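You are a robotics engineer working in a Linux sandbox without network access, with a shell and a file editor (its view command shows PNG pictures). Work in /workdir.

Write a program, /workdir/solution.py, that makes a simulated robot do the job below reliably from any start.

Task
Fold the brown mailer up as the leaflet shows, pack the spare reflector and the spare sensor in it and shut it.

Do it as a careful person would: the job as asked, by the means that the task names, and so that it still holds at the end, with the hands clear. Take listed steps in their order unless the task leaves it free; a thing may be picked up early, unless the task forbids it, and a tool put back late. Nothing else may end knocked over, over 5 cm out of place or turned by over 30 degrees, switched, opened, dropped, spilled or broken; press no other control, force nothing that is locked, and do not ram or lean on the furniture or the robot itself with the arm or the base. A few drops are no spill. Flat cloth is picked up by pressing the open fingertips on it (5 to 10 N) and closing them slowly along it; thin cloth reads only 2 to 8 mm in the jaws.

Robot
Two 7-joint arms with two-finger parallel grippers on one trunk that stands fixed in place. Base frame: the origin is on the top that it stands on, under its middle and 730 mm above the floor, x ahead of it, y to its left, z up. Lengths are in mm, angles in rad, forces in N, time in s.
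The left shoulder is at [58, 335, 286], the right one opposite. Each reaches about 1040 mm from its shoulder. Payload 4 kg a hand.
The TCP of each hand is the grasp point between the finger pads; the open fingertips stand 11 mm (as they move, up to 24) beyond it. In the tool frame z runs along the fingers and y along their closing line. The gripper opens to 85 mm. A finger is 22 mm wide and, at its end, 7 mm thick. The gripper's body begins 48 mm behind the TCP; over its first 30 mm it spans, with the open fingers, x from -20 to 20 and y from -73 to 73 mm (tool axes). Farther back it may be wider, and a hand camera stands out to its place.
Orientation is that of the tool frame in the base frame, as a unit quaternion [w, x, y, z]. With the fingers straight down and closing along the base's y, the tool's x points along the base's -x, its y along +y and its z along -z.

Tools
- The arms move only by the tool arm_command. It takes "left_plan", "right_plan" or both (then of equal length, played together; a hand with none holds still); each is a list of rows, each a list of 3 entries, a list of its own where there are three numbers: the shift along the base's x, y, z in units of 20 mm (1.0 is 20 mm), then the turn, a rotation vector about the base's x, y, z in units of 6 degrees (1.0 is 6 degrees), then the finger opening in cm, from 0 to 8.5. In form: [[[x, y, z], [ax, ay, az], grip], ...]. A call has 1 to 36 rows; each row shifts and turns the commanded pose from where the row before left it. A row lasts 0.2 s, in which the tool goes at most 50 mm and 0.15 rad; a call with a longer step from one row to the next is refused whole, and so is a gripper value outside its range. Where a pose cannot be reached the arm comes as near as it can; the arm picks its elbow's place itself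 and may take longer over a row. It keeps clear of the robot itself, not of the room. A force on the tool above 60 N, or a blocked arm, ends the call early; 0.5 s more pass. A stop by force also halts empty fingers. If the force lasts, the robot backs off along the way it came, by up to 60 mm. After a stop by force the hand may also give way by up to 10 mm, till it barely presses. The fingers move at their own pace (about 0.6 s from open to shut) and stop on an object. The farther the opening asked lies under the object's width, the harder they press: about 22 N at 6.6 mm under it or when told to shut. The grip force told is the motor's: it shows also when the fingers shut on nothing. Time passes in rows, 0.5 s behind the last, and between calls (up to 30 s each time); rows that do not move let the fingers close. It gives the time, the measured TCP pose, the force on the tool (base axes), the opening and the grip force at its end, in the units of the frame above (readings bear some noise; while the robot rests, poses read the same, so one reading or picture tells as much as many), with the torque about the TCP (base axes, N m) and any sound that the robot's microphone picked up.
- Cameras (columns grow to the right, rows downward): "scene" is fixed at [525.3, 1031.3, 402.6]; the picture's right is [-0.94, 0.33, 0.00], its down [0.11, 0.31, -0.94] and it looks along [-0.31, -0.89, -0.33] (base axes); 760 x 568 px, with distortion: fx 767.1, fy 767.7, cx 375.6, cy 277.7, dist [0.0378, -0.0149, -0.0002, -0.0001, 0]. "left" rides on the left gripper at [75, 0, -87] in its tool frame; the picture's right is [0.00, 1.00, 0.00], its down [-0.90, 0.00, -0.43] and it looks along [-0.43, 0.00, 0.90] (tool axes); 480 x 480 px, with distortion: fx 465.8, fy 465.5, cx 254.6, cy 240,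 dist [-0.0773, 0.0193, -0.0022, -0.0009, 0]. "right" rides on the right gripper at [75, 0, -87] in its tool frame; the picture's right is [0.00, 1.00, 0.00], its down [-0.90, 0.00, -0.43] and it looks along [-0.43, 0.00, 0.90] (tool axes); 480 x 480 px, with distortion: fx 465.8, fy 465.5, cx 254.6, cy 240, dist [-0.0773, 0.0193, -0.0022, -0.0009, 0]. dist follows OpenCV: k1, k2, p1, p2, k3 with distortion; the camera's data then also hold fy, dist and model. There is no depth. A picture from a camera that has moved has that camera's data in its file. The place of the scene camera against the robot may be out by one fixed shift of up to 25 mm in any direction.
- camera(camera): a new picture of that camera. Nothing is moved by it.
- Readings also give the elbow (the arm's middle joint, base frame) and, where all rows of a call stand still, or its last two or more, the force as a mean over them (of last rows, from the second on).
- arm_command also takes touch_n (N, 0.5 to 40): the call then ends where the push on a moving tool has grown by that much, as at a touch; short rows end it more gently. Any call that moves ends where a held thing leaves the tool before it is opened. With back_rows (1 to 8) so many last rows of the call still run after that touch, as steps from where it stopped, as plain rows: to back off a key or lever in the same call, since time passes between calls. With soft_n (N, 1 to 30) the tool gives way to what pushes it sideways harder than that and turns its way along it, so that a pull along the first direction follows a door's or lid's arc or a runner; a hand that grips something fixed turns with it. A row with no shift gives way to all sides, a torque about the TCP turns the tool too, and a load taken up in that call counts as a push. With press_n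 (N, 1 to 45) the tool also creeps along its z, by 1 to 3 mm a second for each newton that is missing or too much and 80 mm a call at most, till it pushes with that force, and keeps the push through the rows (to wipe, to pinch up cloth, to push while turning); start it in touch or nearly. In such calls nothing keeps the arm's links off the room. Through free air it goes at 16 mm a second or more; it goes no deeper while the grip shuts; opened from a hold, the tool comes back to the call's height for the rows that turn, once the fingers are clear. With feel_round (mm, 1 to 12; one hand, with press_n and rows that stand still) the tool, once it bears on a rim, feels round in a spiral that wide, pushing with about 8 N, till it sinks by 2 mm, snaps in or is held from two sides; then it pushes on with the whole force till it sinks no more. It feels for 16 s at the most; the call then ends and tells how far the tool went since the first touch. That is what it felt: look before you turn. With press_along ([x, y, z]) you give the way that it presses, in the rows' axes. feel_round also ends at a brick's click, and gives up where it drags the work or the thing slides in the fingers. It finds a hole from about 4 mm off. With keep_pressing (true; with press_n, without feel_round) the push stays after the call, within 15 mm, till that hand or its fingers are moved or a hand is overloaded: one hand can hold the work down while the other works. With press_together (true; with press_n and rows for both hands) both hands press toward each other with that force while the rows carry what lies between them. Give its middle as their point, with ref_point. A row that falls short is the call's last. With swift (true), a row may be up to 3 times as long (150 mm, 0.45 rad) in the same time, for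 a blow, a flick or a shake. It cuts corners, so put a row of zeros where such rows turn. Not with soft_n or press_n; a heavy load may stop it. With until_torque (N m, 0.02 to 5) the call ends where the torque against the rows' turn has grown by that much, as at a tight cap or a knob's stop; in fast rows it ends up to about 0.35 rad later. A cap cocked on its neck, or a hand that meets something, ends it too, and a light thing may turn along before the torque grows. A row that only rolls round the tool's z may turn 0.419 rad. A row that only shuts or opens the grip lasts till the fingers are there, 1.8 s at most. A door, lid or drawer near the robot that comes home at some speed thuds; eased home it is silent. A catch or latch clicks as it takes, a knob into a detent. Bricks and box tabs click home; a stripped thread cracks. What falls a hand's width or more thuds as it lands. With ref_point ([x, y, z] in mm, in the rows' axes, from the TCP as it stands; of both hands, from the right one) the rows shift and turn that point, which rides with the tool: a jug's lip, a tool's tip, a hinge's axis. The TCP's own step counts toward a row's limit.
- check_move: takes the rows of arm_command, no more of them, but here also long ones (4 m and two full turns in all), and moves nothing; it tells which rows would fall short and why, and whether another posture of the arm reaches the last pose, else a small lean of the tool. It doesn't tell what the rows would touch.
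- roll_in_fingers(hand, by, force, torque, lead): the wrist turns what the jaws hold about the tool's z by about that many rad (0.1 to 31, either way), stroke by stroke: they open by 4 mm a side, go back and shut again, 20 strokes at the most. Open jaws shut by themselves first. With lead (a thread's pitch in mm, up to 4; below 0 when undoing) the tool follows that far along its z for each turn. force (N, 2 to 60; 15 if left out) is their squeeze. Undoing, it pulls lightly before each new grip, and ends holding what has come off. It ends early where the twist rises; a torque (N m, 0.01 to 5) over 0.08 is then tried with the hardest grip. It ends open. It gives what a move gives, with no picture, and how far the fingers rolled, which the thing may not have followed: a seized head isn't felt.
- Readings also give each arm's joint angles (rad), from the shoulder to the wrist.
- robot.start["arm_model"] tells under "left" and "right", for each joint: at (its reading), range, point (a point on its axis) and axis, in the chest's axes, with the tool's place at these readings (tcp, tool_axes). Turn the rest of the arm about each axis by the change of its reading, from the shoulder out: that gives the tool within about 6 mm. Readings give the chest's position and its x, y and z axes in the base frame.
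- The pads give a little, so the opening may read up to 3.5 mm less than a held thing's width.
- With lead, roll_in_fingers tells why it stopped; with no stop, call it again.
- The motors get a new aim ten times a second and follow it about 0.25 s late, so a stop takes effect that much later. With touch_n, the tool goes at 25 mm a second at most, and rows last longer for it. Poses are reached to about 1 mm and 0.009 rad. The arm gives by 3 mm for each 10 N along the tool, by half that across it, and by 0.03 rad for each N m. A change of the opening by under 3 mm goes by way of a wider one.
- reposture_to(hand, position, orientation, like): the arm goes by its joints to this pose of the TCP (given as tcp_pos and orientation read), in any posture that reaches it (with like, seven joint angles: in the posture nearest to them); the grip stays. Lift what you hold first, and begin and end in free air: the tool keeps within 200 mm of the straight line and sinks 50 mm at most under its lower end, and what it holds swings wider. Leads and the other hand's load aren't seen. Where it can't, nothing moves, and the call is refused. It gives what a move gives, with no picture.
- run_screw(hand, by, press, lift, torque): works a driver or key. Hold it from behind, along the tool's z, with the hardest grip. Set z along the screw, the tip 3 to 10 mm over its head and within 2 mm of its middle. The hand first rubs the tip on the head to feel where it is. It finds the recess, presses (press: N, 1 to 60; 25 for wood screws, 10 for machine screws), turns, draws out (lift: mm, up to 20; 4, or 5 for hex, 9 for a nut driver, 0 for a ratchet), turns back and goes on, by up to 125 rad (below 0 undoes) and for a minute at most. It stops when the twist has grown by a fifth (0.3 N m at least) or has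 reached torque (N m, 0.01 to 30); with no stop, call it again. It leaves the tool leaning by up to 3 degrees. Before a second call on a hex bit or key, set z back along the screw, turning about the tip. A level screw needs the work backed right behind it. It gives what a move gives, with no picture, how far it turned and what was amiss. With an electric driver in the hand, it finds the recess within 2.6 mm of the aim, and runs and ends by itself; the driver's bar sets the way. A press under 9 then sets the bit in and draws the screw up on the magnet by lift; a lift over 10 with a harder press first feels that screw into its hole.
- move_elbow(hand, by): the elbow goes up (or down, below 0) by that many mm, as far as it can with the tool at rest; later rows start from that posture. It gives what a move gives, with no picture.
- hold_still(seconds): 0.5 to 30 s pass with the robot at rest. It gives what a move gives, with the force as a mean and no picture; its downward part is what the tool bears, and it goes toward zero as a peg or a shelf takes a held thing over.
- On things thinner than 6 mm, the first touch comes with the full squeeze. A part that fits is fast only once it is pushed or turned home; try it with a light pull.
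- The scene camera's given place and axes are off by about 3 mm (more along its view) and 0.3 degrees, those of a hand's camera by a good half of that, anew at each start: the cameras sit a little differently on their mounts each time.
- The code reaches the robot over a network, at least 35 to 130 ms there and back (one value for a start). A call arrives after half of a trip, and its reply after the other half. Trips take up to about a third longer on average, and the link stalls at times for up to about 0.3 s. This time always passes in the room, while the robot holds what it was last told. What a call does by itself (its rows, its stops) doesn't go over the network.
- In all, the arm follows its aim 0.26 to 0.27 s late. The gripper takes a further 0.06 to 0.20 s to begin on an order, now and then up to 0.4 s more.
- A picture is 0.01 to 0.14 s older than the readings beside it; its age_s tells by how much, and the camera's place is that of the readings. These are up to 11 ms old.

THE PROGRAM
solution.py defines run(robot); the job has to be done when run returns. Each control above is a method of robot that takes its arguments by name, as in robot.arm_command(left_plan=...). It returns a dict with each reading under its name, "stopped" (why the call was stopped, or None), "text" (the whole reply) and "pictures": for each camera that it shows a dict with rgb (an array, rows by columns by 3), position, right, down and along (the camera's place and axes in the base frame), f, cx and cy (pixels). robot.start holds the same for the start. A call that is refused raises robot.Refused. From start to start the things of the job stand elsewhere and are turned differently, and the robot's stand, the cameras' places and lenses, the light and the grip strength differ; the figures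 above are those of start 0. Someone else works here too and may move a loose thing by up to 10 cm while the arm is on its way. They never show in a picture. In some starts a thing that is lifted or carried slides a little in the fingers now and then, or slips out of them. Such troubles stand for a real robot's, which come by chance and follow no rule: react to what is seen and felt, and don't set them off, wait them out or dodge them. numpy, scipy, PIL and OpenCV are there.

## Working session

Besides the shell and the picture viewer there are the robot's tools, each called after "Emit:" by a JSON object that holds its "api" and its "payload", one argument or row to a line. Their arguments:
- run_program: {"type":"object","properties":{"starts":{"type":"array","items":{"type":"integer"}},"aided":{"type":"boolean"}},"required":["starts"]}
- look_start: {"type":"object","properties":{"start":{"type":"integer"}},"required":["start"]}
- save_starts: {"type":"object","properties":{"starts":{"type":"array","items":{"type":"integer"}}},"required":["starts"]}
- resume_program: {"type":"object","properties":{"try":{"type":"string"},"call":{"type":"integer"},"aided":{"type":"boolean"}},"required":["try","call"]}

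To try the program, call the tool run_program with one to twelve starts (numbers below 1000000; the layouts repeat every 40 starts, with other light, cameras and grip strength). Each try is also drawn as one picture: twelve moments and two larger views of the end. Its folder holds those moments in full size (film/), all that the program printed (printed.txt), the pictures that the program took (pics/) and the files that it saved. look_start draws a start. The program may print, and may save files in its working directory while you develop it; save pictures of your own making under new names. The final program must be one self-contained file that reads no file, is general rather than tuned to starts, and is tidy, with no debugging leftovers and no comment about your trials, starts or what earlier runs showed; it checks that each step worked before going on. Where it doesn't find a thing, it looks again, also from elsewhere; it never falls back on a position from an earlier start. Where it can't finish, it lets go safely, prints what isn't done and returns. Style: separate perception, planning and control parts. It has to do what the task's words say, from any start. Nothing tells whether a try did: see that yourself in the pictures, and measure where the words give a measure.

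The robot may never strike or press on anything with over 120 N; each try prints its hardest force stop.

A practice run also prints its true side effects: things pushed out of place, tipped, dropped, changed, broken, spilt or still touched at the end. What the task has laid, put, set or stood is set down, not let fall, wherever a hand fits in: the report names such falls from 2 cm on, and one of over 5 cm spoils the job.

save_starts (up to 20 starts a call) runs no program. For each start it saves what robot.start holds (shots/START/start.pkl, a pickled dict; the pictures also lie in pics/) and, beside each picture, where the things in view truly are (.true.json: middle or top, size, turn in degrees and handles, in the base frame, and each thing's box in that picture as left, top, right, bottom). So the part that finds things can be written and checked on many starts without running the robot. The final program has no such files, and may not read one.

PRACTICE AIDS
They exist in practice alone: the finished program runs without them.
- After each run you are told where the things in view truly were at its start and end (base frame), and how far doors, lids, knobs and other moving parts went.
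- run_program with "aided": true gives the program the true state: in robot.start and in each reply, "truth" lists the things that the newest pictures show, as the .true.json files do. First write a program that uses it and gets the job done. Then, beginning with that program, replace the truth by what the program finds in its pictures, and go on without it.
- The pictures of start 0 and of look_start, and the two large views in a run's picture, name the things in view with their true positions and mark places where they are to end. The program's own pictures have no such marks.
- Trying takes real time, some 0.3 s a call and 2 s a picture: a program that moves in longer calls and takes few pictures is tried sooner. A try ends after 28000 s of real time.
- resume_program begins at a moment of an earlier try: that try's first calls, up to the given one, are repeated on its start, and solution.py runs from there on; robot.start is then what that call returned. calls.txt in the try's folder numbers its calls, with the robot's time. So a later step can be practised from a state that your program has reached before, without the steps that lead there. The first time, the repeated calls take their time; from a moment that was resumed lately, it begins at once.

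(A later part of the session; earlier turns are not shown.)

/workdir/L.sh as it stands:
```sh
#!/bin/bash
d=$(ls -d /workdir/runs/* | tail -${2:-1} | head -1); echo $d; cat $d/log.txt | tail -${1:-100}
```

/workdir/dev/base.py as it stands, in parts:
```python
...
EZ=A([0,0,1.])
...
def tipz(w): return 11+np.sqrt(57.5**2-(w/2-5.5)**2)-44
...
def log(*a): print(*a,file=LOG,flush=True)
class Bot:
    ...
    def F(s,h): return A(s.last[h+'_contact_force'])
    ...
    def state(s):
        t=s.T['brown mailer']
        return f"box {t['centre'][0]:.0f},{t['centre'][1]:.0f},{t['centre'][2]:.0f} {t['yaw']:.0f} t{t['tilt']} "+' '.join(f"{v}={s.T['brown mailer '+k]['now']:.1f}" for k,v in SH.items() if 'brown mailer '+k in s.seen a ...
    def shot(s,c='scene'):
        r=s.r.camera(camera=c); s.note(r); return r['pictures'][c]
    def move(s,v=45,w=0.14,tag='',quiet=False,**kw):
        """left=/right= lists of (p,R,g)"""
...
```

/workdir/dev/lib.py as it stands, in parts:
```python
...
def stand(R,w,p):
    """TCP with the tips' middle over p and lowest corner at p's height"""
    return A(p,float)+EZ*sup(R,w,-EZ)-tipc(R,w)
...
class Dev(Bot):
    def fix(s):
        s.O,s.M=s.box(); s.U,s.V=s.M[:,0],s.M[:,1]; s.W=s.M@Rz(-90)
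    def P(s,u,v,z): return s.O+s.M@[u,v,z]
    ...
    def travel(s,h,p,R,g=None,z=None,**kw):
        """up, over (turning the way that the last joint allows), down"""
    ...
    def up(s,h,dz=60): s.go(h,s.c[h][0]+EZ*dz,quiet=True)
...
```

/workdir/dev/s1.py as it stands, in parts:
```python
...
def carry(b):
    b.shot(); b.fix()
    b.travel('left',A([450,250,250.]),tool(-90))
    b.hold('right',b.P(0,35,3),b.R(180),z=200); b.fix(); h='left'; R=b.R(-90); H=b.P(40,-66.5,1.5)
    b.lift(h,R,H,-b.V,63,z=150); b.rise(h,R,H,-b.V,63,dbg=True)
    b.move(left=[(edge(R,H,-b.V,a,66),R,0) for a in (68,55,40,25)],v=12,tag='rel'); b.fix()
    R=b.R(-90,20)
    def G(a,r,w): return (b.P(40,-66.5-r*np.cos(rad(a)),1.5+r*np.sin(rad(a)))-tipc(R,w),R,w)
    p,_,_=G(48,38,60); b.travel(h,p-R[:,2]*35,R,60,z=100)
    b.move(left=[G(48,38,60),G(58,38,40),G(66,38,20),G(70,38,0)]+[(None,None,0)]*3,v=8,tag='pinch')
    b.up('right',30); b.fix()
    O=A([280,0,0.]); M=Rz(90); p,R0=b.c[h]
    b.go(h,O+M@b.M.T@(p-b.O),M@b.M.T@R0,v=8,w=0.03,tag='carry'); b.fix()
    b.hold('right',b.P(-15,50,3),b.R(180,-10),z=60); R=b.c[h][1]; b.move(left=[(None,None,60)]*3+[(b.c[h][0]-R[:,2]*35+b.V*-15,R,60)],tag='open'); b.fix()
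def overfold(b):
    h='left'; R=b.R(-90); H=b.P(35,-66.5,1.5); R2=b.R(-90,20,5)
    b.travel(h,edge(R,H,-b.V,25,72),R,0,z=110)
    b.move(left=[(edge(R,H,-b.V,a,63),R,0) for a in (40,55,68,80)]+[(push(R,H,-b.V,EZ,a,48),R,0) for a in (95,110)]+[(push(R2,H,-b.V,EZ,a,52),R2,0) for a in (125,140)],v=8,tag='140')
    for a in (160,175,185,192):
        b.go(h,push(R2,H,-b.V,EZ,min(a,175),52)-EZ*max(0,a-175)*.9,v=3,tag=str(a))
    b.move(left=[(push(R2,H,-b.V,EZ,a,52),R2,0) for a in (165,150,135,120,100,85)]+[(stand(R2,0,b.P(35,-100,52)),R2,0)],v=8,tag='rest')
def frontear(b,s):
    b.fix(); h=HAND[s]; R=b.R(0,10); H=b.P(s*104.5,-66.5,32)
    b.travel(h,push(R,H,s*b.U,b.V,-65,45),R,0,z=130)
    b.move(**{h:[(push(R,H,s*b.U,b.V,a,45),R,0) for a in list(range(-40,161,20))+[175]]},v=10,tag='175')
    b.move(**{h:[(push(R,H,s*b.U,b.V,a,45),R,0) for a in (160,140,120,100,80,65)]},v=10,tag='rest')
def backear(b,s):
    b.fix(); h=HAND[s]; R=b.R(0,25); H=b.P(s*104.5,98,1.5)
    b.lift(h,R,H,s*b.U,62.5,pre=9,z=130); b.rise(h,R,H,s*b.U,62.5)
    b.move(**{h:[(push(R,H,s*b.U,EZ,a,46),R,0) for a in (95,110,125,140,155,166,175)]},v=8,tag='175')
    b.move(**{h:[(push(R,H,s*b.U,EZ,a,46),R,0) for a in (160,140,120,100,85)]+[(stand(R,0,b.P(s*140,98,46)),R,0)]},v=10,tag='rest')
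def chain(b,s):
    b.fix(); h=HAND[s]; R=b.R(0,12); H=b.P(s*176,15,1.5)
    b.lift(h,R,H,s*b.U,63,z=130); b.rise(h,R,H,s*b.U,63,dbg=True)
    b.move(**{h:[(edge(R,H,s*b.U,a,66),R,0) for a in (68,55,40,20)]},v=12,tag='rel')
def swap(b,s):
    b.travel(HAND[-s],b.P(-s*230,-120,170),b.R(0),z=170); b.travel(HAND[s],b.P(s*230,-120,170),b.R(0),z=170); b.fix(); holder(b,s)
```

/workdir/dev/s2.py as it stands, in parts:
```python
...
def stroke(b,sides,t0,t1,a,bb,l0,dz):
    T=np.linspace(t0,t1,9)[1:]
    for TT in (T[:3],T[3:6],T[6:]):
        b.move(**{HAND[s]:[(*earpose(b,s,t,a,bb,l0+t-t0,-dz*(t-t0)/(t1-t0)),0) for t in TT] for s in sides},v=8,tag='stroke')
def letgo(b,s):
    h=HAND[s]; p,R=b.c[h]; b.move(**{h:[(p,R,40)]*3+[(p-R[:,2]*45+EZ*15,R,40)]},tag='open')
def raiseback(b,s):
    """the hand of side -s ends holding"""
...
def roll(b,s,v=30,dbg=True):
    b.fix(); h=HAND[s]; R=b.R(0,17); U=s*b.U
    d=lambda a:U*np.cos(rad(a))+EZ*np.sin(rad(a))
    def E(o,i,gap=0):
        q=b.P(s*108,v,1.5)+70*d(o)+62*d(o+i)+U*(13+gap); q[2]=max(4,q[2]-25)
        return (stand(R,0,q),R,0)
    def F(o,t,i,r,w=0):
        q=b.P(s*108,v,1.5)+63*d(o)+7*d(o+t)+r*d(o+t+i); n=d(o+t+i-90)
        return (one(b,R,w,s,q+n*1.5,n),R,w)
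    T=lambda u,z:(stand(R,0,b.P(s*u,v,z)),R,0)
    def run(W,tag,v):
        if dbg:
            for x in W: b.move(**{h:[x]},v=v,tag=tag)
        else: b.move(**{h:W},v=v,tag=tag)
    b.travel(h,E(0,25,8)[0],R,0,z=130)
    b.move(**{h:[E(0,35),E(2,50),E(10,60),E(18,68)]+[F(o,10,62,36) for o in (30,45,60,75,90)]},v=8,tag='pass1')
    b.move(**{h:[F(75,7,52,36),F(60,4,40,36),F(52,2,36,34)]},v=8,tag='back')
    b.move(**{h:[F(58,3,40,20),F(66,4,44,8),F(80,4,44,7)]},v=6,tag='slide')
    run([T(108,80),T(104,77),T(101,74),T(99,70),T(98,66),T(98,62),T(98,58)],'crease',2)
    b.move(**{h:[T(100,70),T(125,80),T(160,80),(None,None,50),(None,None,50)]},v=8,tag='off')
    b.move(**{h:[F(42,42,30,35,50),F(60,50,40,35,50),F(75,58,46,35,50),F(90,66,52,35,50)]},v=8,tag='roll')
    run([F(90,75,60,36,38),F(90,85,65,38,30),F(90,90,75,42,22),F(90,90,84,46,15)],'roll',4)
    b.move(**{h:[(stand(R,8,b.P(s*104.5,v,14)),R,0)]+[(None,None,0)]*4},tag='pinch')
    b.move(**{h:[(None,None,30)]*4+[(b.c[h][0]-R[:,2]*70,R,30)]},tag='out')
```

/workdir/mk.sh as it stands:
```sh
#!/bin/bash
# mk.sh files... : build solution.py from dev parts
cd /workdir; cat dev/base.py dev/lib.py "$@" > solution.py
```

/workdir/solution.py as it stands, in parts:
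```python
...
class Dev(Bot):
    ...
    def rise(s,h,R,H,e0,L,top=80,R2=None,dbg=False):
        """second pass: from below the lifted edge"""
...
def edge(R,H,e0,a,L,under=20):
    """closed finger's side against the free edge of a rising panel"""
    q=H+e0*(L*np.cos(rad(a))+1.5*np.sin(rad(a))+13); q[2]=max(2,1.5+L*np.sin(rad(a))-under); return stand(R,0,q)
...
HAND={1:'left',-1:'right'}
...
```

Emit:
{"api": "resume_program", "payload": {
  "try": "029_start14",
  "call": 111,
  "aided": true
}}

```text
start 14: the program ran to its end; ended at 265 s after 10 calls; force stops 0; side effects: mailer left back ear is still touched; picture: runs/030_start14/film.png
truly, at the start (base frame, mm): brown mailer middle [279.0, 33.0, 2.0], turned 102.0 degrees; spare reflector middle [207.0, 354.0, 9.0], turned 82.0 degrees; brown mailer inside top [275.0, 32.0, 3.0], turned 102.0 degrees; spare sensor middle [159.0, -261.0, 11.0], turned 146.0 degrees; brown mailer left front ear middle [401.0, -79.0, 2.0], turned to -0.0 degrees (shut 90.0, open 0.0); brown mailer right front ear middle [346.0, 185.0, 2.0], turned to -0.0 degrees (shut 90.0, open 0.0); brown mailer left wall top middle [315.0, -138.0, 2.0], turned to 0.0 degrees (shut 90.0, open 0.0); brown mailer left outer wall middle [307.0, -104.0, 2.0], turned to 0.0 degrees (shut 90.0, open 0.0); brown mailer left inner wall middle [321.0, -172.0, 2.0], turned to 0.0 degrees (shut 90.0, open 0.0); brown mailer front wall middle [375.0, 53.0, 2.0], turned to 0.0 degrees (shut 90.0, open 0.0); brown mailer right outer wall middle [251.0, 170.0, 2.0], turned to 0.0 degrees (shut 90.0, open 0.0); brown mailer right wall top middle [244.0, 204.0, 2.0], turned to 0.0 degrees (shut 90.0, open 0.0); brown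 mailer right inner wall middle [237.0, 238.0, 2.0], turned to 0.0 degrees (shut 90.0, open 0.0); brown mailer left back ear middle [212.0, -118.0, 2.0], turned to 0.0 degrees (shut 90.0, open 0.0); brown mailer right back ear middle [157.0, 146.0, 2.0], turned to 0.0 degrees (shut 90.0, open 0.0); brown mailer back wall middle [183.0, 13.0, 2.0], turned to -0.0 degrees (shut 90.0, open 0.0)
truly, at the end (base frame, mm): brown mailer middle [280.0, -2.0, 2.0], turned 89.0 degrees; spare sensor middle [159.0, -261.0, 11.0], turned 146.0 degrees; brown mailer left back ear middle [243.0, -105.0, 32.0], turned to 91.4 degrees (shut 90.0, open 0.0); brown mailer right wall top middle [281.0, 103.0, 66.0], turned to 73.8 degrees (shut 90.0, open 0.0); brown mailer right inner wall middle [281.0, 100.0, 35.0], turned to 105.3 degrees (shut 90.0, open 0.0); brown mailer right outer wall middle [281.0, 107.0, 33.0], turned to 89.8 degrees (shut 90.0, open 0.0); brown mailer left front ear middle [319.0, -108.0, 34.0], turned to 87.1 degrees (shut 90.0, open 0.0); brown mailer left outer wall middle [279.0, -142.0, 2.0], turned to 0.4 degrees (shut 90.0, open 0.0); brown mailer right back ear middle [245.0, 104.0, 32.0], turned to 89.6 degrees (shut 90.0, open 0.0); brown mailer right front ear middle [321.0, 103.0, 34.0], turned to 89.6 degrees (shut 90.0, open 0.0); brown mailer right lid wing middle [214.0, 120.0, 131.0], turned to 0.1 degrees (shut 90.0, open 0.0); brown mailer left wall top middle [279.0, -176.0, 2.0], turned to 0.0 degrees (shut 90.0, open 0.0); brown mailer left lid wing middle [212.0, -122.0, 131.0], turned to 0.4 degrees (shut 90.0, open 0.0); brown mailer back wall middle [214.0, -1.0, 33.0], turned to 89.5 degrees (shut 90.0, open 0.0); brown mailer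 left inner wall middle [278.0, -211.0, 2.0], turned to -0.0 degrees (shut 90.0, open 0.0); brown mailer lid middle [213.0, -1.0, 130.0], turned to -0.2 degrees (shut 90.0, open 0.0)
truly, parts that move: brown mailer left front ear turns from 90 (shut) to 0 (open) degrees: -0 at the start, -0 to 87.3 on the way, 87.1 at the end; brown mailer right front ear turns from 90 (shut) to 0 (open) degrees: -0 at the start, -0 to 95.3 on the way, 89.6 at the end; brown mailer left wall top turns from 90 (shut) to 0 (open) degrees: 0 at the start, 0 to 0 on the way, 0 at the end; brown mailer left outer wall turns from 90 (shut) to 0 (open) degrees: 0 at the start, 0 to 0.4 on the way, 0.4 at the end; brown mailer left inner wall turns from 90 (shut) to 0 (open) degrees: 0 at the start, 0 to 0 on the way, -0 at the end; brown mailer front wall turns from 90 (shut) to 0 (open) degrees: 0 at the start, 0 to 84.6 on the way, 84.6 at the end; brown mailer right outer wall turns from 90 (shut) to 0 (open) degrees: 0 at the start, 0 to 90.7 on the way, 89.8 at the end; brown mailer right wall top turns from 90 (shut) to 0 (open) degrees: 0 at the start, 0 to 85.2 on the way, 73.8 at the end
```

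```bash
cd /workdir && ./L.sh 50 | cut -c1-250
```

```text
/workdir/runs/030_start14
low l p261,102,29 e1,-1,-3 F0,-2,8 g14 | box 281,-1,2 89 t0 F=84.6 B=89.7 lfe=87.1 rfe=89.6 lbe=91.4 rbe=89.6 rO=89.6 rT=70.3 rI=104.9 
shut l p261,104,29 e1,1,-3 F2,3,11 g9 | box 281,-2,2 89 t0 B=89.7 lfe=87.1 rfe=89.6 lbe=91.7 rbe=89.6 rO=90.0 rT=70.6 rI=109.4 
tilt3 l p261,103,29 e1,0,-4 F-1,2,7 g10 | box 281,-2,2 89 t0 B=89.7 lfe=87.1 rfe=90.0 lbe=91.8 rbe=90.0 rO=90.4 rT=72.7 rI=107.5 
tilt6 l p262,102,30 e2,0,-3 F1,4,6 g11 | box 282,-2,2 89 t0 B=89.7 lfe=87.1 rfe=90.0 lbe=92.2 rbe=90.0 rO=90.4 rT=73.0 rI=107.2 
tilt9 l p264,102,30 e4,-0,-3 F4,5,8 g13 | box 282,-3,2 88 t0 B=89.7 lfe=87.1 rfe=90.1 lbe=92.7 rbe=90.0 rO=90.4 rT=73.1 rI=107.0 
loose l p263,102,29 e3,-0,-3 F3,3,9 g15 | box 282,-3,2 88 t0 B=89.7 lfe=87.1 rfe=90.0 lbe=92.6 rbe=90.0 rO=90.4 rT=73.1 rI=107.1 
back l p260,104,31 e-0,1,-0 F-0,0,1 g10 | box 281,-2,2 89 t0 B=89.4 lfe=87.1 rfe=89.6 lbe=91.5 rbe=89.6 rO=89.8 rT=73.8 rI=105.3 
out l p280,102,97 e-1,-0,-1 F0,-0,0 g30 | box 280,-2,2 89 t0 B=89.5 lfe=87.1 rfe=89.6 lbe=91.4 rbe=89.6 rO=89.8 rT=73.8 rI=105.3 
```

```bash
cd /workdir
tail -3 runs/030_start14/calls.txt | cut -c1-22 | tr '\n' ';'
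cat > dev/m.py <<'E'
def run(robot):
    b=Dev(robot); b.shot(); b.fix(); b.g['right']=0; b.c['right'][0][2]-=2; h='left'; v=10
    R=b.R(0,12); b.travel(h,stand(R,0,b.P(104,v,76)),R,0)
    for z in (69,67,65,63,61,59,57):
        b.move(**{h:[(stand(R,0,b.P(104,v,z)),R,0)]*3},v=3,tag='top%d'%z); log(b.last['text'][:200].replace('\n',' / '))
    b.up(h,30); b.shot(); log(b.state()); log([k for k in b.last.keys()])
E
./mk.sh dev/s1.py dev/s2.py dev/m.py
```

```text
119 261.5 s arm_comman;120 262.5 s arm_comman;121 264.6 s arm_comman;
```

Emit:
{"api": "resume_program", "payload": {
  "try": "030_start14",
  "call": 121,
  "aided": true
}}

```text
start 14: the program ran to its end; ended at 277 s after 11 calls; force stops 0; side effects: mailer left back ear is still touched; picture: runs/031_start14/film.png
truly, at the start (base frame, mm): brown mailer middle [279.0, 33.0, 2.0], turned 102.0 degrees; spare reflector middle [207.0, 354.0, 9.0], turned 82.0 degrees; brown mailer inside top [275.0, 32.0, 3.0], turned 102.0 degrees; spare sensor middle [159.0, -261.0, 11.0], turned 146.0 degrees; brown mailer left front ear middle [401.0, -79.0, 2.0], turned to -0.0 degrees (shut 90.0, open 0.0); brown mailer right front ear middle [346.0, 185.0, 2.0], turned to -0.0 degrees (shut 90.0, open 0.0); brown mailer left wall top middle [315.0, -138.0, 2.0], turned to 0.0 degrees (shut 90.0, open 0.0); brown mailer left outer wall middle [307.0, -104.0, 2.0], turned to 0.0 degrees (shut 90.0, open 0.0); brown mailer left inner wall middle [321.0, -172.0, 2.0], turned to 0.0 degrees (shut 90.0, open 0.0); brown mailer front wall middle [375.0, 53.0, 2.0], turned to 0.0 degrees (shut 90.0, open 0.0); brown mailer right outer wall middle [251.0, 170.0, 2.0], turned to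 0.0 degrees (shut 90.0, open 0.0); brown mailer right wall top middle [244.0, 204.0, 2.0], turned to 0.0 degrees (shut 90.0, open 0.0); brown mailer right inner wall middle [237.0, 238.0, 2.0], turned to 0.0 degrees (shut 90.0, open 0.0); brown mailer left back ear middle [212.0, -118.0, 2.0], turned to 0.0 degrees (shut 90.0, open 0.0); brown mailer right back ear middle [157.0, 146.0, 2.0], turned to 0.0 degrees (shut 90.0, open 0.0); brown mailer back wall middle [183.0, 13.0, 2.0], turned to -0.0 degrees (shut 90.0, open 0.0)
truly, at the end (base frame, mm): brown mailer middle [279.0, -1.0, 2.0], turned 90.0 degrees; spare sensor middle [159.0, -261.0, 11.0], turned 146.0 degrees; brown mailer left back ear middle [243.0, -105.0, 32.0], turned to 90.5 degrees (shut 90.0, open 0.0); brown mailer right wall top middle [279.0, 104.0, 65.0], turned to 80.5 degrees (shut 90.0, open 0.0); brown mailer left front ear middle [319.0, -107.0, 34.0], turned to 87.1 degrees (shut 90.0, open 0.0); brown mailer left outer wall middle [280.0, -141.0, 2.0], turned to 0.3 degrees (shut 90.0, open 0.0); brown mailer right lid wing middle [211.0, 120.0, 131.0], turned to 0.1 degrees (shut 90.0, open 0.0); brown mailer right inner wall middle [279.0, 101.0, 35.0], turned to 98.8 degrees (shut 90.0, open 0.0); brown mailer right outer wall middle [279.0, 108.0, 33.0], turned to 89.6 degrees (shut 90.0, open 0.0); brown mailer left wall top middle [280.0, -176.0, 2.0], turned to 0.0 degrees (shut 90.0, open 0.0); brown mailer right front ear middle [318.0, 105.0, 34.0], turned to 89.6 degrees (shut 90.0, open 0.0); brown mailer left lid wing middle [212.0, -122.0, 131.0], turned to 0.4 degrees (shut 90.0, open 0.0); brown mailer back wall middle [212.0, -1.0, 33.0], turned to 89.4 degrees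 (shut 90.0, open 0.0); brown mailer left inner wall middle [280.0, -210.0, 2.0], turned to -0.0 degrees (shut 90.0, open 0.0); brown mailer lid middle [211.0, -1.0, 130.0], turned to -0.2 degrees (shut 90.0, open 0.0); brown mailer front wall middle [349.0, -1.0, 33.0], turned to 84.6 degrees (shut 90.0, open 0.0)
truly, parts that move: brown mailer left front ear turns from 90 (shut) to 0 (open) degrees: -0 at the start, -0 to 87.2 on the way, 87.1 at the end; brown mailer right front ear turns from 90 (shut) to 0 (open) degrees: -0 at the start, -0 to 90.1 on the way, 89.6 at the end; brown mailer left wall top turns from 90 (shut) to 0 (open) degrees: 0 at the start, 0 to 0 on the way, 0 at the end; brown mailer left outer wall turns from 90 (shut) to 0 (open) degrees: 0 at the start, 0 to 0.4 on the way, 0.3 at the end; brown mailer left inner wall turns from 90 (shut) to 0 (open) degrees: 0 at the start, 0 to 0 on the way, -0 at the end; brown mailer front wall turns from 90 (shut) to 0 (open) degrees: 0 at the start, 0 to 84.6 on the way, 84.6 at the end; brown mailer right outer wall turns from 90 (shut) to 0 (open) degrees: 0 at the start, 0 to 90.4 on the way, 89.6 at the end; brown mailer right wall top turns from 90 (shut) to 0 (open) degrees: 0 at the start, 0 to 81.9 on the way, 80.5 at the end
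```

```bash
cd /workdir && ./L.sh 50 | cut -c1-450
```

```text
/workdir/runs/031_start14
top69 l p278,102,95 e1,0,0 F0,0,-1 g0 | box 280,-2,2 89 t0 F=84.6 B=89.5 lfe=87.1 rfe=89.6 lbe=91.3 rO=89.8 rT=73.8 rI=105.3 
clock: 268.2 / left_tcp_pos: [278.0, 102.3, 95.3] / left_orientation: [0.0, 0.995, -0.008, -0.104] / left_contact_force: [0.2, 0.0, -0.7] / left_mean force: [0.35, 0.16, 0.24] / left_wrist_torque: [0.0, 0.05, 0
top67 l p277,103,94 e0,1,1 F-0,-1,-0 g0 | box 280,-2,2 89 t0 F=84.6 B=89.5 lfe=87.1 rfe=89.6 lbe=91.3 rO=89.8 rT=73.8 rI=105.3 
clock: 269.4 / left_tcp_pos: [277.0, 103.2, 93.5] / left_orientation: [0.0, 0.995, -0.008, -0.103] / left_contact_force: [-0.3, -0.6, -0.1] / left_mean force: [-0.25, -0.05, 0.04] / left_wrist_torque: [0.03, 0.
top65 l p278,102,92 e1,0,1 F-0,-2,3 g0 | box 280,-2,2 89 t0 F=84.6 B=89.5 lfe=87.1 rfe=89.6 lbe=91.3 rO=89.7 rT=75.8 rI=103.4 
clock: 270.6 / left_tcp_pos: [277.5, 102.3, 92.3] / left_orientation: [0.001, 0.995, -0.009, -0.103] / left_contact_force: [-0.5, -1.6, 2.8] / left_mean force: [-0.05, -0.62, 2.42] / left_wrist_torque: [-0.02, 
top63 l p278,102,92 e1,0,3 F-2,-1,8 g0 | box 280,-2,2 89 t0 F=84.6 B=89.5 lfe=87.1 rfe=89.6 lbe=91.3 rO=89.6 rT=79.2 rI=100.1 
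clock: 271.9 / left_tcp_pos: [277.6, 102.2, 91.8] / left_orientation: [0.001, 0.995, -0.009, -0.104] / left_contact_force: [-2.3, -0.9, 7.6] / left_mean force: [-2.41, -1.13, 7.61] / left_wrist_torque: [-0.03, 
top61 l p278,102,91 e1,0,5 F-3,-0,11 g0 | box 280,-2,2 89 t0 F=84.6 B=89.5 lfe=87.1 rfe=89.6 lbe=91.3 rO=89.6 rT=80.4 rI=98.8  heard: click, click
clock: 273.1 / left_tcp_pos: [277.6, 102.2, 91.4] / left_orientation: [0.001, 0.995, -0.009, -0.103] / left_contact_force: [-3.4, -0.4, 10.9] / left_mean force: [-2.66, -0.65, 10.63] / left_wrist_torque: [0.02,
top59 l p278,102,91 e1,0,6 F-4,-0,16 g0 | box 280,-2,2 89 t0 F=84.6 B=89.5 lfe=87.1 rfe=89.6 lbe=91.3 rO=89.7 rT=80.4 rI=98.8 
clock: 274.3 / left_tcp_pos: [277.7, 102.1, 91.3] / left_orientation: [0.001, 0.995, -0.009, -0.103] / left_contact_force: [-3.7, -0.4, 16.4] / left_mean force: [-3.88, 0.13, 15.97] / left_wrist_torque: [0.01, 
top57 l p278,102,91 e1,0,8 F-4,-1,21 g0 | box 280,-2,2 89 t0 F=84.6 B=89.4 lfe=87.1 rfe=89.6 lbe=91.3 rO=89.7 rT=80.5 rI=98.8 
clock: 275.5 / left_tcp_pos: [277.6, 102.1, 91.2] / left_orientation: [0.002, 0.995, -0.009, -0.101] / left_contact_force: [-3.8, -0.8, 21.0] / left_mean force: [-3.39, -0.33, 21.22] / left_wrist_torque: [0.0, 
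box 279,-1,2 90 t0 F=84.6 B=89.4 lfe=87.1 rfe=89.6 lbe=90.5 rO=89.6 rT=80.5 rI=98.8
['stopped', 'text', 'clock', 'left_tcp_pos', 'left_orientation', 'left_contact_force', 'left_wrist_torque', 'left_opening', 'left_finger_force', 'left_joint angles', 'left_elbow', 'right_tcp_pos', 'right_orientation', 'right_contact_force', 'right_wrist_torque', 'right_opening', 'right_finger_force', 'right_joint angles', 'right_elbow', "left joints allow a turn about the tool's z of", 'chest position', 'chest axes', 'truth', 'pictures']
```

```bash
cd /workdir
python - <<'E'
s=open('/workdir/dev/s2.py').read()
a=s.index("    run([T(108,80)")
s=s[:a]+'''    run([T(108,80),T(104,77),T(101,74),T(99,70),T(99,66),T(100,63),T(102,60),T(103,58)],'crease',2)
    b.move(**{h:[T(103,70),T(125,80),T(160,80),(None,None,50),(None,None,50)]},v=8,tag='off')
    b.move(**{h:[F(42,42,30,35,50),F(60,50,40,35,50),F(75,58,46,35,50),F(90,66,52,35,50)]},v=8,quiet=True)
    b.move(**{h:[F(90,75,60,36,38),F(90,85,65,38,30),F(90,90,75,42,22),F(90,90,84,46,15)]},v=4,tag='roll')
    def at(tilt,z,w,du=0):
        R=b.R(0,17,-s*tilt); return (stand(R,9,b.P(s*(104.5+du),v,z)),R,w)
    b.move(**{h:[at(0,8,12)]+[at(0,8,0)]*3+[at(3,7,0,.5),at(6,7,0,1)]+[(None,None,0)]*2},v=3,tag='tilt')
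    b.move(**{h:[at(0,7,0),at(0,7,24),at(0,7,24),at(0,7,24)]},v=3,tag='open')
    R=b.R(0,12); top=lambda z,w=0:(stand(R,0,b.P(s*104,10,z)),R,w)
    b.move(**{h:[top(78,24),top(78),top(78),top(78),top(68)]},v=20,quiet=True)
    b.move(**{h:[top(58),top(58),top(58)]},v=2,tag='click'); b.move(**{h:[top(78)]},tag='up')
def wallhold(b,s,v=25):
    b.fix(); h=HAND[s]; R=b.R(0,15); p=stand(R,9,b.P(s*104.5,v,20))
    b.travel(h,p+EZ*60,R,40); b.move(**{h:[(p,R,40)]+[(p,R,0)]*4+[(p-EZ*2.5,R,0)]},v=20,tag='wallhold')
'''
open('/workdir/dev/s2.py','w').write(s)
s=open('/workdir/dev/s1.py').read()
s=s.replace("b.rise(h,R,H,s*b.U,63,dbg=True)\n    b.move(**{h:[(edge(R,H,s*b.U","b.rise(h,R,H,s*b.U,63)\n    b.move(**{h:[(edge(R,H,s*b.U").replace("b.rise(h,R,H,-b.V,63,dbg=True)","b.rise(h,R,H,-b.V,63)")
s=s.replace("for a in (160,175,185,192):","for a in (160,175,181):")
open('/workdir/dev/s1.py','w').write(s)
s=open('/workdir/dev/s2.py').read()
s=s.replace("; b.shot(); log(b.state())","").replace("for TT in (T[:3],T[3:6],T[6:]):","for TT in (T,):")
open('/workdir/dev/s2.py','w').write(s)
E
sed -i "s/\['now'\]:.1f}\" for k,v in SH/['now']:.0f}\" for k,v in SH/" dev/base.py
cat > dev/m.py <<'E'
def run(robot):
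    b=Dev(robot); carry(b); overfold(b)
    for s in (1,-1): swap(b,s); frontear(b,s); backear(b,s); chain(b,s)
    b.travel('right',b.P(-220,20,170),b.R(180),z=170); b.travel('left',b.P(200,20,170),b.R(180),z=170)
    raiseback(b,1); b.travel('left',b.P(260,0,170),b.R(0,17),z=170); roll(b,1); wallhold(b,1)
    letgo(b,-1); b.travel('right',b.P(-260,0,170),b.R(0,17),z=170); roll(b,-1); b.shot()
E
./mk.sh dev/s1.py dev/s2.py dev/m.py && python dev/fake.py solution.py
```

```text
   !! 8 {'hh': 20} {'left': array([371.9,  40. ,  67.8])}
   !! 9 {'hh': 25} {'left': array([420. ,  40. ,  33.6])}
   !! 11 {'hh': 33} {'left': array([367.8,  40. ,  60. ])}
   !! 12 {'hh': 34} {'right': array([245.,   0.,  32.])}
   !! 13 {'hh': 34} {'left': array([367.8,  40. ,  60. ])}
   !! 14 {'hh': 34} {'right': array([228.1, -15. ,  23.7])}
   !! 18 {'hh': 29} {'left': array([317.8,  37.1,  61.1])}
   !! 19 {'hh': 29} {'left': array([306.7,  37.1,  44.2])}
   !! 20 {'hh': 29} {'left': array([303.3,  37.1,  32.8])}
   !! 21 {'hh': 28} {'left': array([303.3,  37.1,  27.4])}
   !! 22 {'hh': 28} {'left': array([388.3,  37.1,  77.8])}
   !! 34 {'hh': 25} {'left': array([192.2,  59.2,  33.9])}
   !! 35 {'hh': 26} {'left': array([192.2, 140. ,  72.4])}
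   !! 52 {'hh': 25} {'right': array([192.2, -59.2,  33.9])}
   !! 53 {'hh': 26} {'right': array([ 192.2, -140. ,   72.4])}
calls 122
```

Emit:
{"api": "run_program", "payload": {
  "starts": [14],
  "aided": true
}}

```text
start 14: the program ran to its end; ended at 321 s after 122 calls; force stops 0; side effects: mailer right back ear is still touched; mailer right inner is still touched; picture: runs/032_start14/film.png
truly, at the start (base frame, mm): brown mailer middle [279.0, 33.0, 2.0], turned 102.0 degrees; spare reflector middle [207.0, 354.0, 9.0], turned 82.0 degrees; brown mailer inside top [275.0, 32.0, 3.0], turned 102.0 degrees; spare sensor middle [159.0, -261.0, 11.0], turned 146.0 degrees; brown mailer left front ear middle [401.0, -79.0, 2.0], turned to -0.0 degrees (shut 90.0, open 0.0); brown mailer right front ear middle [346.0, 185.0, 2.0], turned to -0.0 degrees (shut 90.0, open 0.0); brown mailer left wall top middle [315.0, -138.0, 2.0], turned to 0.0 degrees (shut 90.0, open 0.0); brown mailer left outer wall middle [307.0, -104.0, 2.0], turned to 0.0 degrees (shut 90.0, open 0.0); brown mailer left inner wall middle [321.0, -172.0, 2.0], turned to 0.0 degrees (shut 90.0, open 0.0); brown mailer front wall middle [375.0, 53.0, 2.0], turned to 0.0 degrees (shut 90.0, open 0.0); brown mailer right outer wall middle [251.0, 170.0, 2.0], turned to 0.0 degrees (shut 90.0, open 0.0); brown mailer right wall top middle [244.0, 204.0, 2.0], turned to 0.0 degrees (shut 90.0, open 0.0); brown mailer right inner wall middle [237.0, 238.0, 2.0], turned to 0.0 degrees (shut 90.0, open 0.0); brown mailer left back ear middle [212.0, -118.0, 2.0], turned to 0.0 degrees (shut 90.0, open 0.0); brown mailer right back ear middle [157.0, 146.0, 2.0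], turned to 0.0 degrees (shut 90.0, open 0.0); brown mailer back wall middle [183.0, 13.0, 2.0], turned to -0.0 degrees (shut 90.0, open 0.0)
truly, at the end (base frame, mm): brown mailer middle [288.0, -2.0, 2.0], turned 88.0 degrees; brown mailer inside top [284.0, -1.0, 3.0], turned 88.0 degrees; spare sensor middle [159.0, -261.0, 11.0], turned 146.0 degrees; brown mailer right back ear middle [257.0, 105.0, 31.0], turned to 89.9 degrees (shut 90.0, open 0.0); brown mailer left wall top middle [284.0, -107.0, 65.0], turned to 83.0 degrees (shut 90.0, open 0.0); brown mailer right inner wall middle [294.0, 138.0, 22.0], turned to 107.2 degrees (shut 90.0, open 0.0); brown mailer right outer wall middle [294.0, 137.0, 10.0], turned to 15.9 degrees (shut 90.0, open 0.0); brown mailer right front ear middle [330.0, 102.0, 33.0], turned to 90.0 degrees (shut 90.0, open 0.0); brown mailer left lid wing middle [217.0, -119.0, 131.0], turned to -1.4 degrees (shut 90.0, open 0.0); brown mailer left inner wall middle [284.0, -103.0, 34.0], turned to 96.3 degrees (shut 90.0, open 0.0); brown mailer left outer wall middle [284.0, -110.0, 33.0], turned to 89.6 degrees (shut 90.0, open 0.0); brown mailer left front ear middle [322.0, -108.0, 33.0], turned to 89.6 degrees (shut 90.0, open 0.0); brown mailer right lid wing middle [228.0, 122.0, 131.0], turned to 0.1 degrees (shut 90.0, open 0.0); brown mailer back wall middle [222.0, 1.0, 33.0], turned to 91.2 degrees (shut 90.0, open 0.0); brown mailer lid middle [223.0, 1.0, 129.0], turned to -1.2 degrees (shut 90.0, open 0.0); brown mailer front wall middle [356.0, -4.0, 33.0], turned to 87.7 degrees (shut 90.0, open 0.0)
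truly, parts that move: brown mailer left front ear turns from 90 (shut) to 0 (open) degrees: -0 at the start, -78.9 to 167.9 on the way, 89.6 at the end; brown mailer right front ear turns from 90 (shut) to 0 (open) degrees: -0 at the start, -78.9 to 171.1 on the way, 90 at the end; brown mailer left wall top turns from 90 (shut) to 0 (open) degrees: 0 at the start, 0 to 83 on the way, 83 at the end; brown mailer left outer wall turns from 90 (shut) to 0 (open) degrees: 0 at the start, -0.1 to 90.4 on the way, 89.6 at the end; brown mailer left inner wall turns from 90 (shut) to 0 (open) degrees: 0 at the start, 0 to 105.2 on the way, 96.3 at the end; brown mailer front wall turns from 90 (shut) to 0 (open) degrees: 0 at the start, 0 to 161.9 on the way, 87.7 at the end; brown mailer right outer wall turns from 90 (shut) to 0 (open) degrees: 0 at the start, -0.1 to 90.7 on the way, 15.9 at the end; brown mailer right wall top turns from 90 (shut) to 0 (open) degrees: 0 at the start, 0 to 64.4 on the way, 63.6 at the end
```

```bash
cd /workdir && ./L.sh 200 | grep -E "^(rest|rel|slide|stroke|pass1|crease|roll|tilt|open|click|up|wallhold)" | sed 's/ e[-0-9,]* / /g; s/lfe=8[6-9] //; s/rfe=8[6-9] //' | cut -c1-170 | tail -62
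```

```text
rel l p418,103,25 F0,-0,-0 g0 | box 279,33,2 102 t0 F=19 
rel l p406,100,34 F-0,0,-0 g0 | box 279,33,2 102 t0 F=38 
open l p397,39,93 F-1,-1,-0 g61 | box 280,-1,2 90 t0 F=38 
rest l p390,36,77 F0,0,0 g0 | box 280,-1,2 90 t0 F=89 lfe=-39 rfe=-39 
rest l p316,136,56 F0,-0,1 g0 | box 279,-1,2 90 t0 F=82 
rel l p191,190,30 F-0,0,0 g0 | box 278,-1,2 91 t0 lfe=-39 rbe=17 
rest l p192,141,74 F-0,1,0 g0 | box 279,-1,2 91 t0 rbe=89 
rel l p262,262,27 F0,-0,0 g0 | box 278,-2,2 91 t0 F=82 lfe=-39 rI=11 
rel l p261,252,30 F0,0,1 g0 | box 278,-2,2 91 t0 F=82 lfe=-39 rO=1 rT=1 rI=30 
rest r p315,-138,53 F-1,-0,-1 g0 | box 279,-1,2 90 t0 F=78 rbe=83 rT=1 rI=30 
rel r p190,-191,29 F0,1,-0 g0 | box 278,0,2 90 t0 lbe=17 rbe=83 rT=1 rI=30 
rest r p191,-141,73 F0,0,1 g0 | box 278,0,2 90 t0 lbe=89 rbe=83 rT=1 rI=30 
rel r p266,-262,29 F0,-0,1 g0 | box 278,1,2 90 t0 F=78 rbe=83 lI=12 rT=1 rI=30 
rel r p266,-252,30 F-1,0,0 g0 | box 278,1,2 90 t0 F=78 rbe=83 lO=1 lT=1 lI=30 rT=1 rI=30 
slide l p287,105,56 F-1,5,2 g3 r p289,-104,54 F0,-4,2 g3 | box 380,1,2 90 t0 lbe=91 rbe=91 lO=1 lT=1 lI=30 rT=1 
slide l p304,104,61 F1,4,4 g3 r p306,-104,59 F-1,-4,-0 g3 | box 382,1,2 90 t0 B=15 lbe=91 rbe=91 lT=1 lI=30 rT=1 
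slide l p287,105,62 F3,4,7 g3 j7=2.677 r p289,-104,60 F1,-5,3 g3 | box 349,1,2 90 t0 B=31 lbe=91 rbe=91 lT=1 lI=30 rT=1 
slide l p239,105,58 F3,3,10 g3 j7=2.733 r p240,-104,56 F2,-3,6 g3 | box 284,1,2 90 t0 B=47 lbe=91 rbe=91 lT=1 lI=30 rT=1 rI=30 
open r p271,-102,100 F0,-0,-0 g40 | box 284,1,2 90 t0 B=47 lbe=89 rbe=91 lT=1 lI=30 rT=1 rI=30 
open l p270,103,100 F0,1,-0 g40 j7=2.709 | box 285,1,2 90 t0 B=46 lbe=90 rbe=89 lT=1 rT=1 rI=30 
stroke l p258,104,55 F-0,3,13 g3 r p257,-105,56 F1,-1,13 g3 | box 284,-1,2 90 t0 lbe=91 rbe=90 lT=1 lI=30 rT=1 rI=29 
open l p288,105,99 F0,0,0 g40 | box 284,-1,2 90 t0 B=90 lbe=91 rbe=89 lT=1 lI=30 rT=1 
pass1 l p261,76,111 F0,1,2 g0 | box 284,-1,2 89 t0 rfe=91 lbe=91 rbe=90 lT=1 rO=90 rT=11 rI=58 
slide l p261,123,103 F0,2,1 g0 | box 284,-1,2 89 t0 lbe=91 rbe=89 lT=1 lI=30 rO=80 rT=4 rI=38 
crease l p262,106,106 F0,1,0 g0 | box 285,-2,2 89 t0 rfe=90 lbe=91 rbe=90 lT=1 lI=30 rO=90 rT=4 rI=36 
crease l p262,103,104 F2,2,4 g0 | box 285,-2,2 89 t0 rfe=90 lbe=92 rbe=90 lT=1 lI=30 rO=90 rT=8 rI=44 
crease l p262,101,101 F1,4,6 g0 | box 285,-2,2 89 t0 rfe=91 lbe=92 rbe=92 lT=1 lI=30 rO=90 rT=12 rI=53 
crease l p262,98,99 F1,4,9 g0 | box 285,-2,2 89 t0 rfe=92 lbe=92 rbe=98 lT=1 lI=30 rO=91 rT=22 rI=58 
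crease l p262,96,96 F-1,1,13 g0 | box 285,-2,2 89 t0 rfe=94 lbe=92 rbe=100 lT=1 lI=30 rO=91 rT=40 rI=55 
crease l p262,95,94 F0,-1,18 g0 | box 285,-2,2 89 t0 rfe=95 lbe=92 rbe=90 lT=1 lI=30 rO=90 rT=54 rI=50 
crease l p262,97,94 F-2,-2,22 g0 | box 285,-2,2 89 t0 rfe=93 lbe=92 rbe=90 lT=1 lI=30 rO=89 rT=56 rI=49 
crease l p262,98,94 F-4,-0,28 g0 | box 285,-2,2 89 t0 rfe=92 lbe=92 rbe=90 lT=1 lI=30 rO=88 rT=57 rI=49 
roll l p262,100,49 F-1,1,18 g19 | box 285,-2,2 89 t0 B=90 rfe=90 lbe=92 rbe=90 lT=1 rO=90 rT=53 rI=114 
tilt l p262,103,40 F-0,9,18 g12 | box 285,-2,2 89 t0 rfe=90 lbe=92 rbe=90 lT=1 lI=30 rO=90 rT=60 rI=120 
open l p262,102,32 F0,-1,-0 g25 | box 285,-2,2 89 t0 B=90 rfe=90 lbe=92 rbe=90 lT=1 rO=90 rT=54 rI=116 
click l p280,99,92 F-4,-2,22 g0 | box 286,-1,2 88 t0 rfe=94 lbe=92 rbe=89 lO=1 lT=1 lI=30 rO=54 rT=37 rI=82 
up l p280,102,103 F-0,-0,-0 g0 | box 286,-1,2 88 t0 lbe=92 rbe=89 lO=1 lT=1 lI=30 rO=51 rT=35 rI=74 
wallhold l p271,104,45 F-0,0,6 g3 | box 287,-3,2 87 t0 lbe=93 rbe=89 lT=1 lI=30 rO=14 rT=64 rI=107 
open r p286,-105,100 F-0,0,-0 g40 | box 287,-3,2 87 t0 B=92 lbe=91 rbe=89 lT=1 rO=14 rT=64 rI=107 
pass1 r p262,-79,110 F-1,-2,3 g0 | box 287,-1,2 87 t0 Lid=-1 rfe=90 lbe=90 rbe=90 lO=85 lT=11 lI=66 rO=16 rT=64 rI=107 lW=-3 
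slide r p258,-126,103 F0,-1,1 g0 | box 287,-1,2 87 t0 rfe=90 lbe=89 rbe=90 lO=77 lT=5 lI=45 rO=16 rT=64 rI=107 lW=-2 
crease r p259,-110,104 F0,-3,1 g0 | box 288,-1,2 88 t0 rfe=90 lbe=90 rbe=90 lO=87 lT=4 lI=42 rO=16 rT=64 rI=107 lW=-4 
crease r p260,-106,104 F-1,-2,4 g0 | box 288,-1,2 88 t0 lfe=90 rfe=90 lbe=90 rbe=90 lO=90 lT=4 lI=44 rO=16 rT=64 rI=107 lW=-4 
crease r p260,-103,102 F0,-4,7 g0 | box 288,-1,2 88 t0 lfe=90 rfe=90 lbe=90 rbe=90 lO=90 lT=8 lI=52 rO=16 rT=64 rI=107 lW=-4 
crease r p260,-101,100 F-1,-5,11 g0 | box 288,-1,2 88 t0 lfe=90 rfe=90 lbe=90 rbe=90 lO=90 lT=14 lI=63 rO=16 rT=64 rI=107 lW=-3 
crease r p260,-100,97 F-2,-3,18 g0 | box 288,-1,2 88 t0 lfe=90 rfe=90 lbe=90 rbe=90 lO=90 lT=27 lI=66 rO=16 rT=64 rI=107 lW=-3 
crease r p260,-99,96 F-4,1,20 g0 | box 288,-1,2 88 t0 lfe=90 rfe=90 lbe=90 rbe=90 lO=90 lT=42 lI=62 rO=16 rT=64 rI=107 lW=-3 
crease r p260,-101,91 F-2,2,15 g0 | box 288,-1,2 88 t0 rfe=90 lbe=90 rbe=90 lO=86 lT=81 lI=45 rO=16 rT=64 rI=107 lW=-1 
crease r p260,-101,91 F-2,2,20 g0 | box 288,-1,2 88 t0 rfe=90 lbe=90 rbe=90 lO=86 lT=82 lI=43 rO=16 rT=64 rI=107 lW=-1 
roll r p260,-102,45 F-1,3,11 g17 | box 288,-1,2 88 t0 lfe=90 rfe=90 lbe=90 rbe=90 lO=89 lT=76 lI=95 rO=16 rT=64 rI=107 lW=-2 
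tilt r p260,-105,41 F-2,-3,18 g12 | box 288,-2,2 88 t0 lfe=90 rfe=90 lbe=90 rbe=90 lO=90 lT=75 lI=105 rO=16 rT=64 rI=107 lW=-2 
open r p260,-106,32 F0,-0,-0 g24 | box 288,-2,2 88 t0 lfe=90 rfe=90 lbe=90 rbe=90 lO=90 lT=75 lI=104 rO=16 rT=64 rI=107 lW=-1 
click r p278,-105,92 F-3,-1,23 g0 | box 288,-2,2 88 t0 lfe=90 rfe=90 lbe=90 rbe=90 lO=90 lT=83 lI=96 rO=16 rT=64 rI=107 lW=-1  heard: click, click
up r p276,-106,103 F-1,-1,-0 g0 | box 288,-2,2 88 t0 lfe=90 rfe=90 lbe=90 rbe=90 lO=90 lT=83 lI=96 rO=16 rT=64 rI=107 lW=-1 
```

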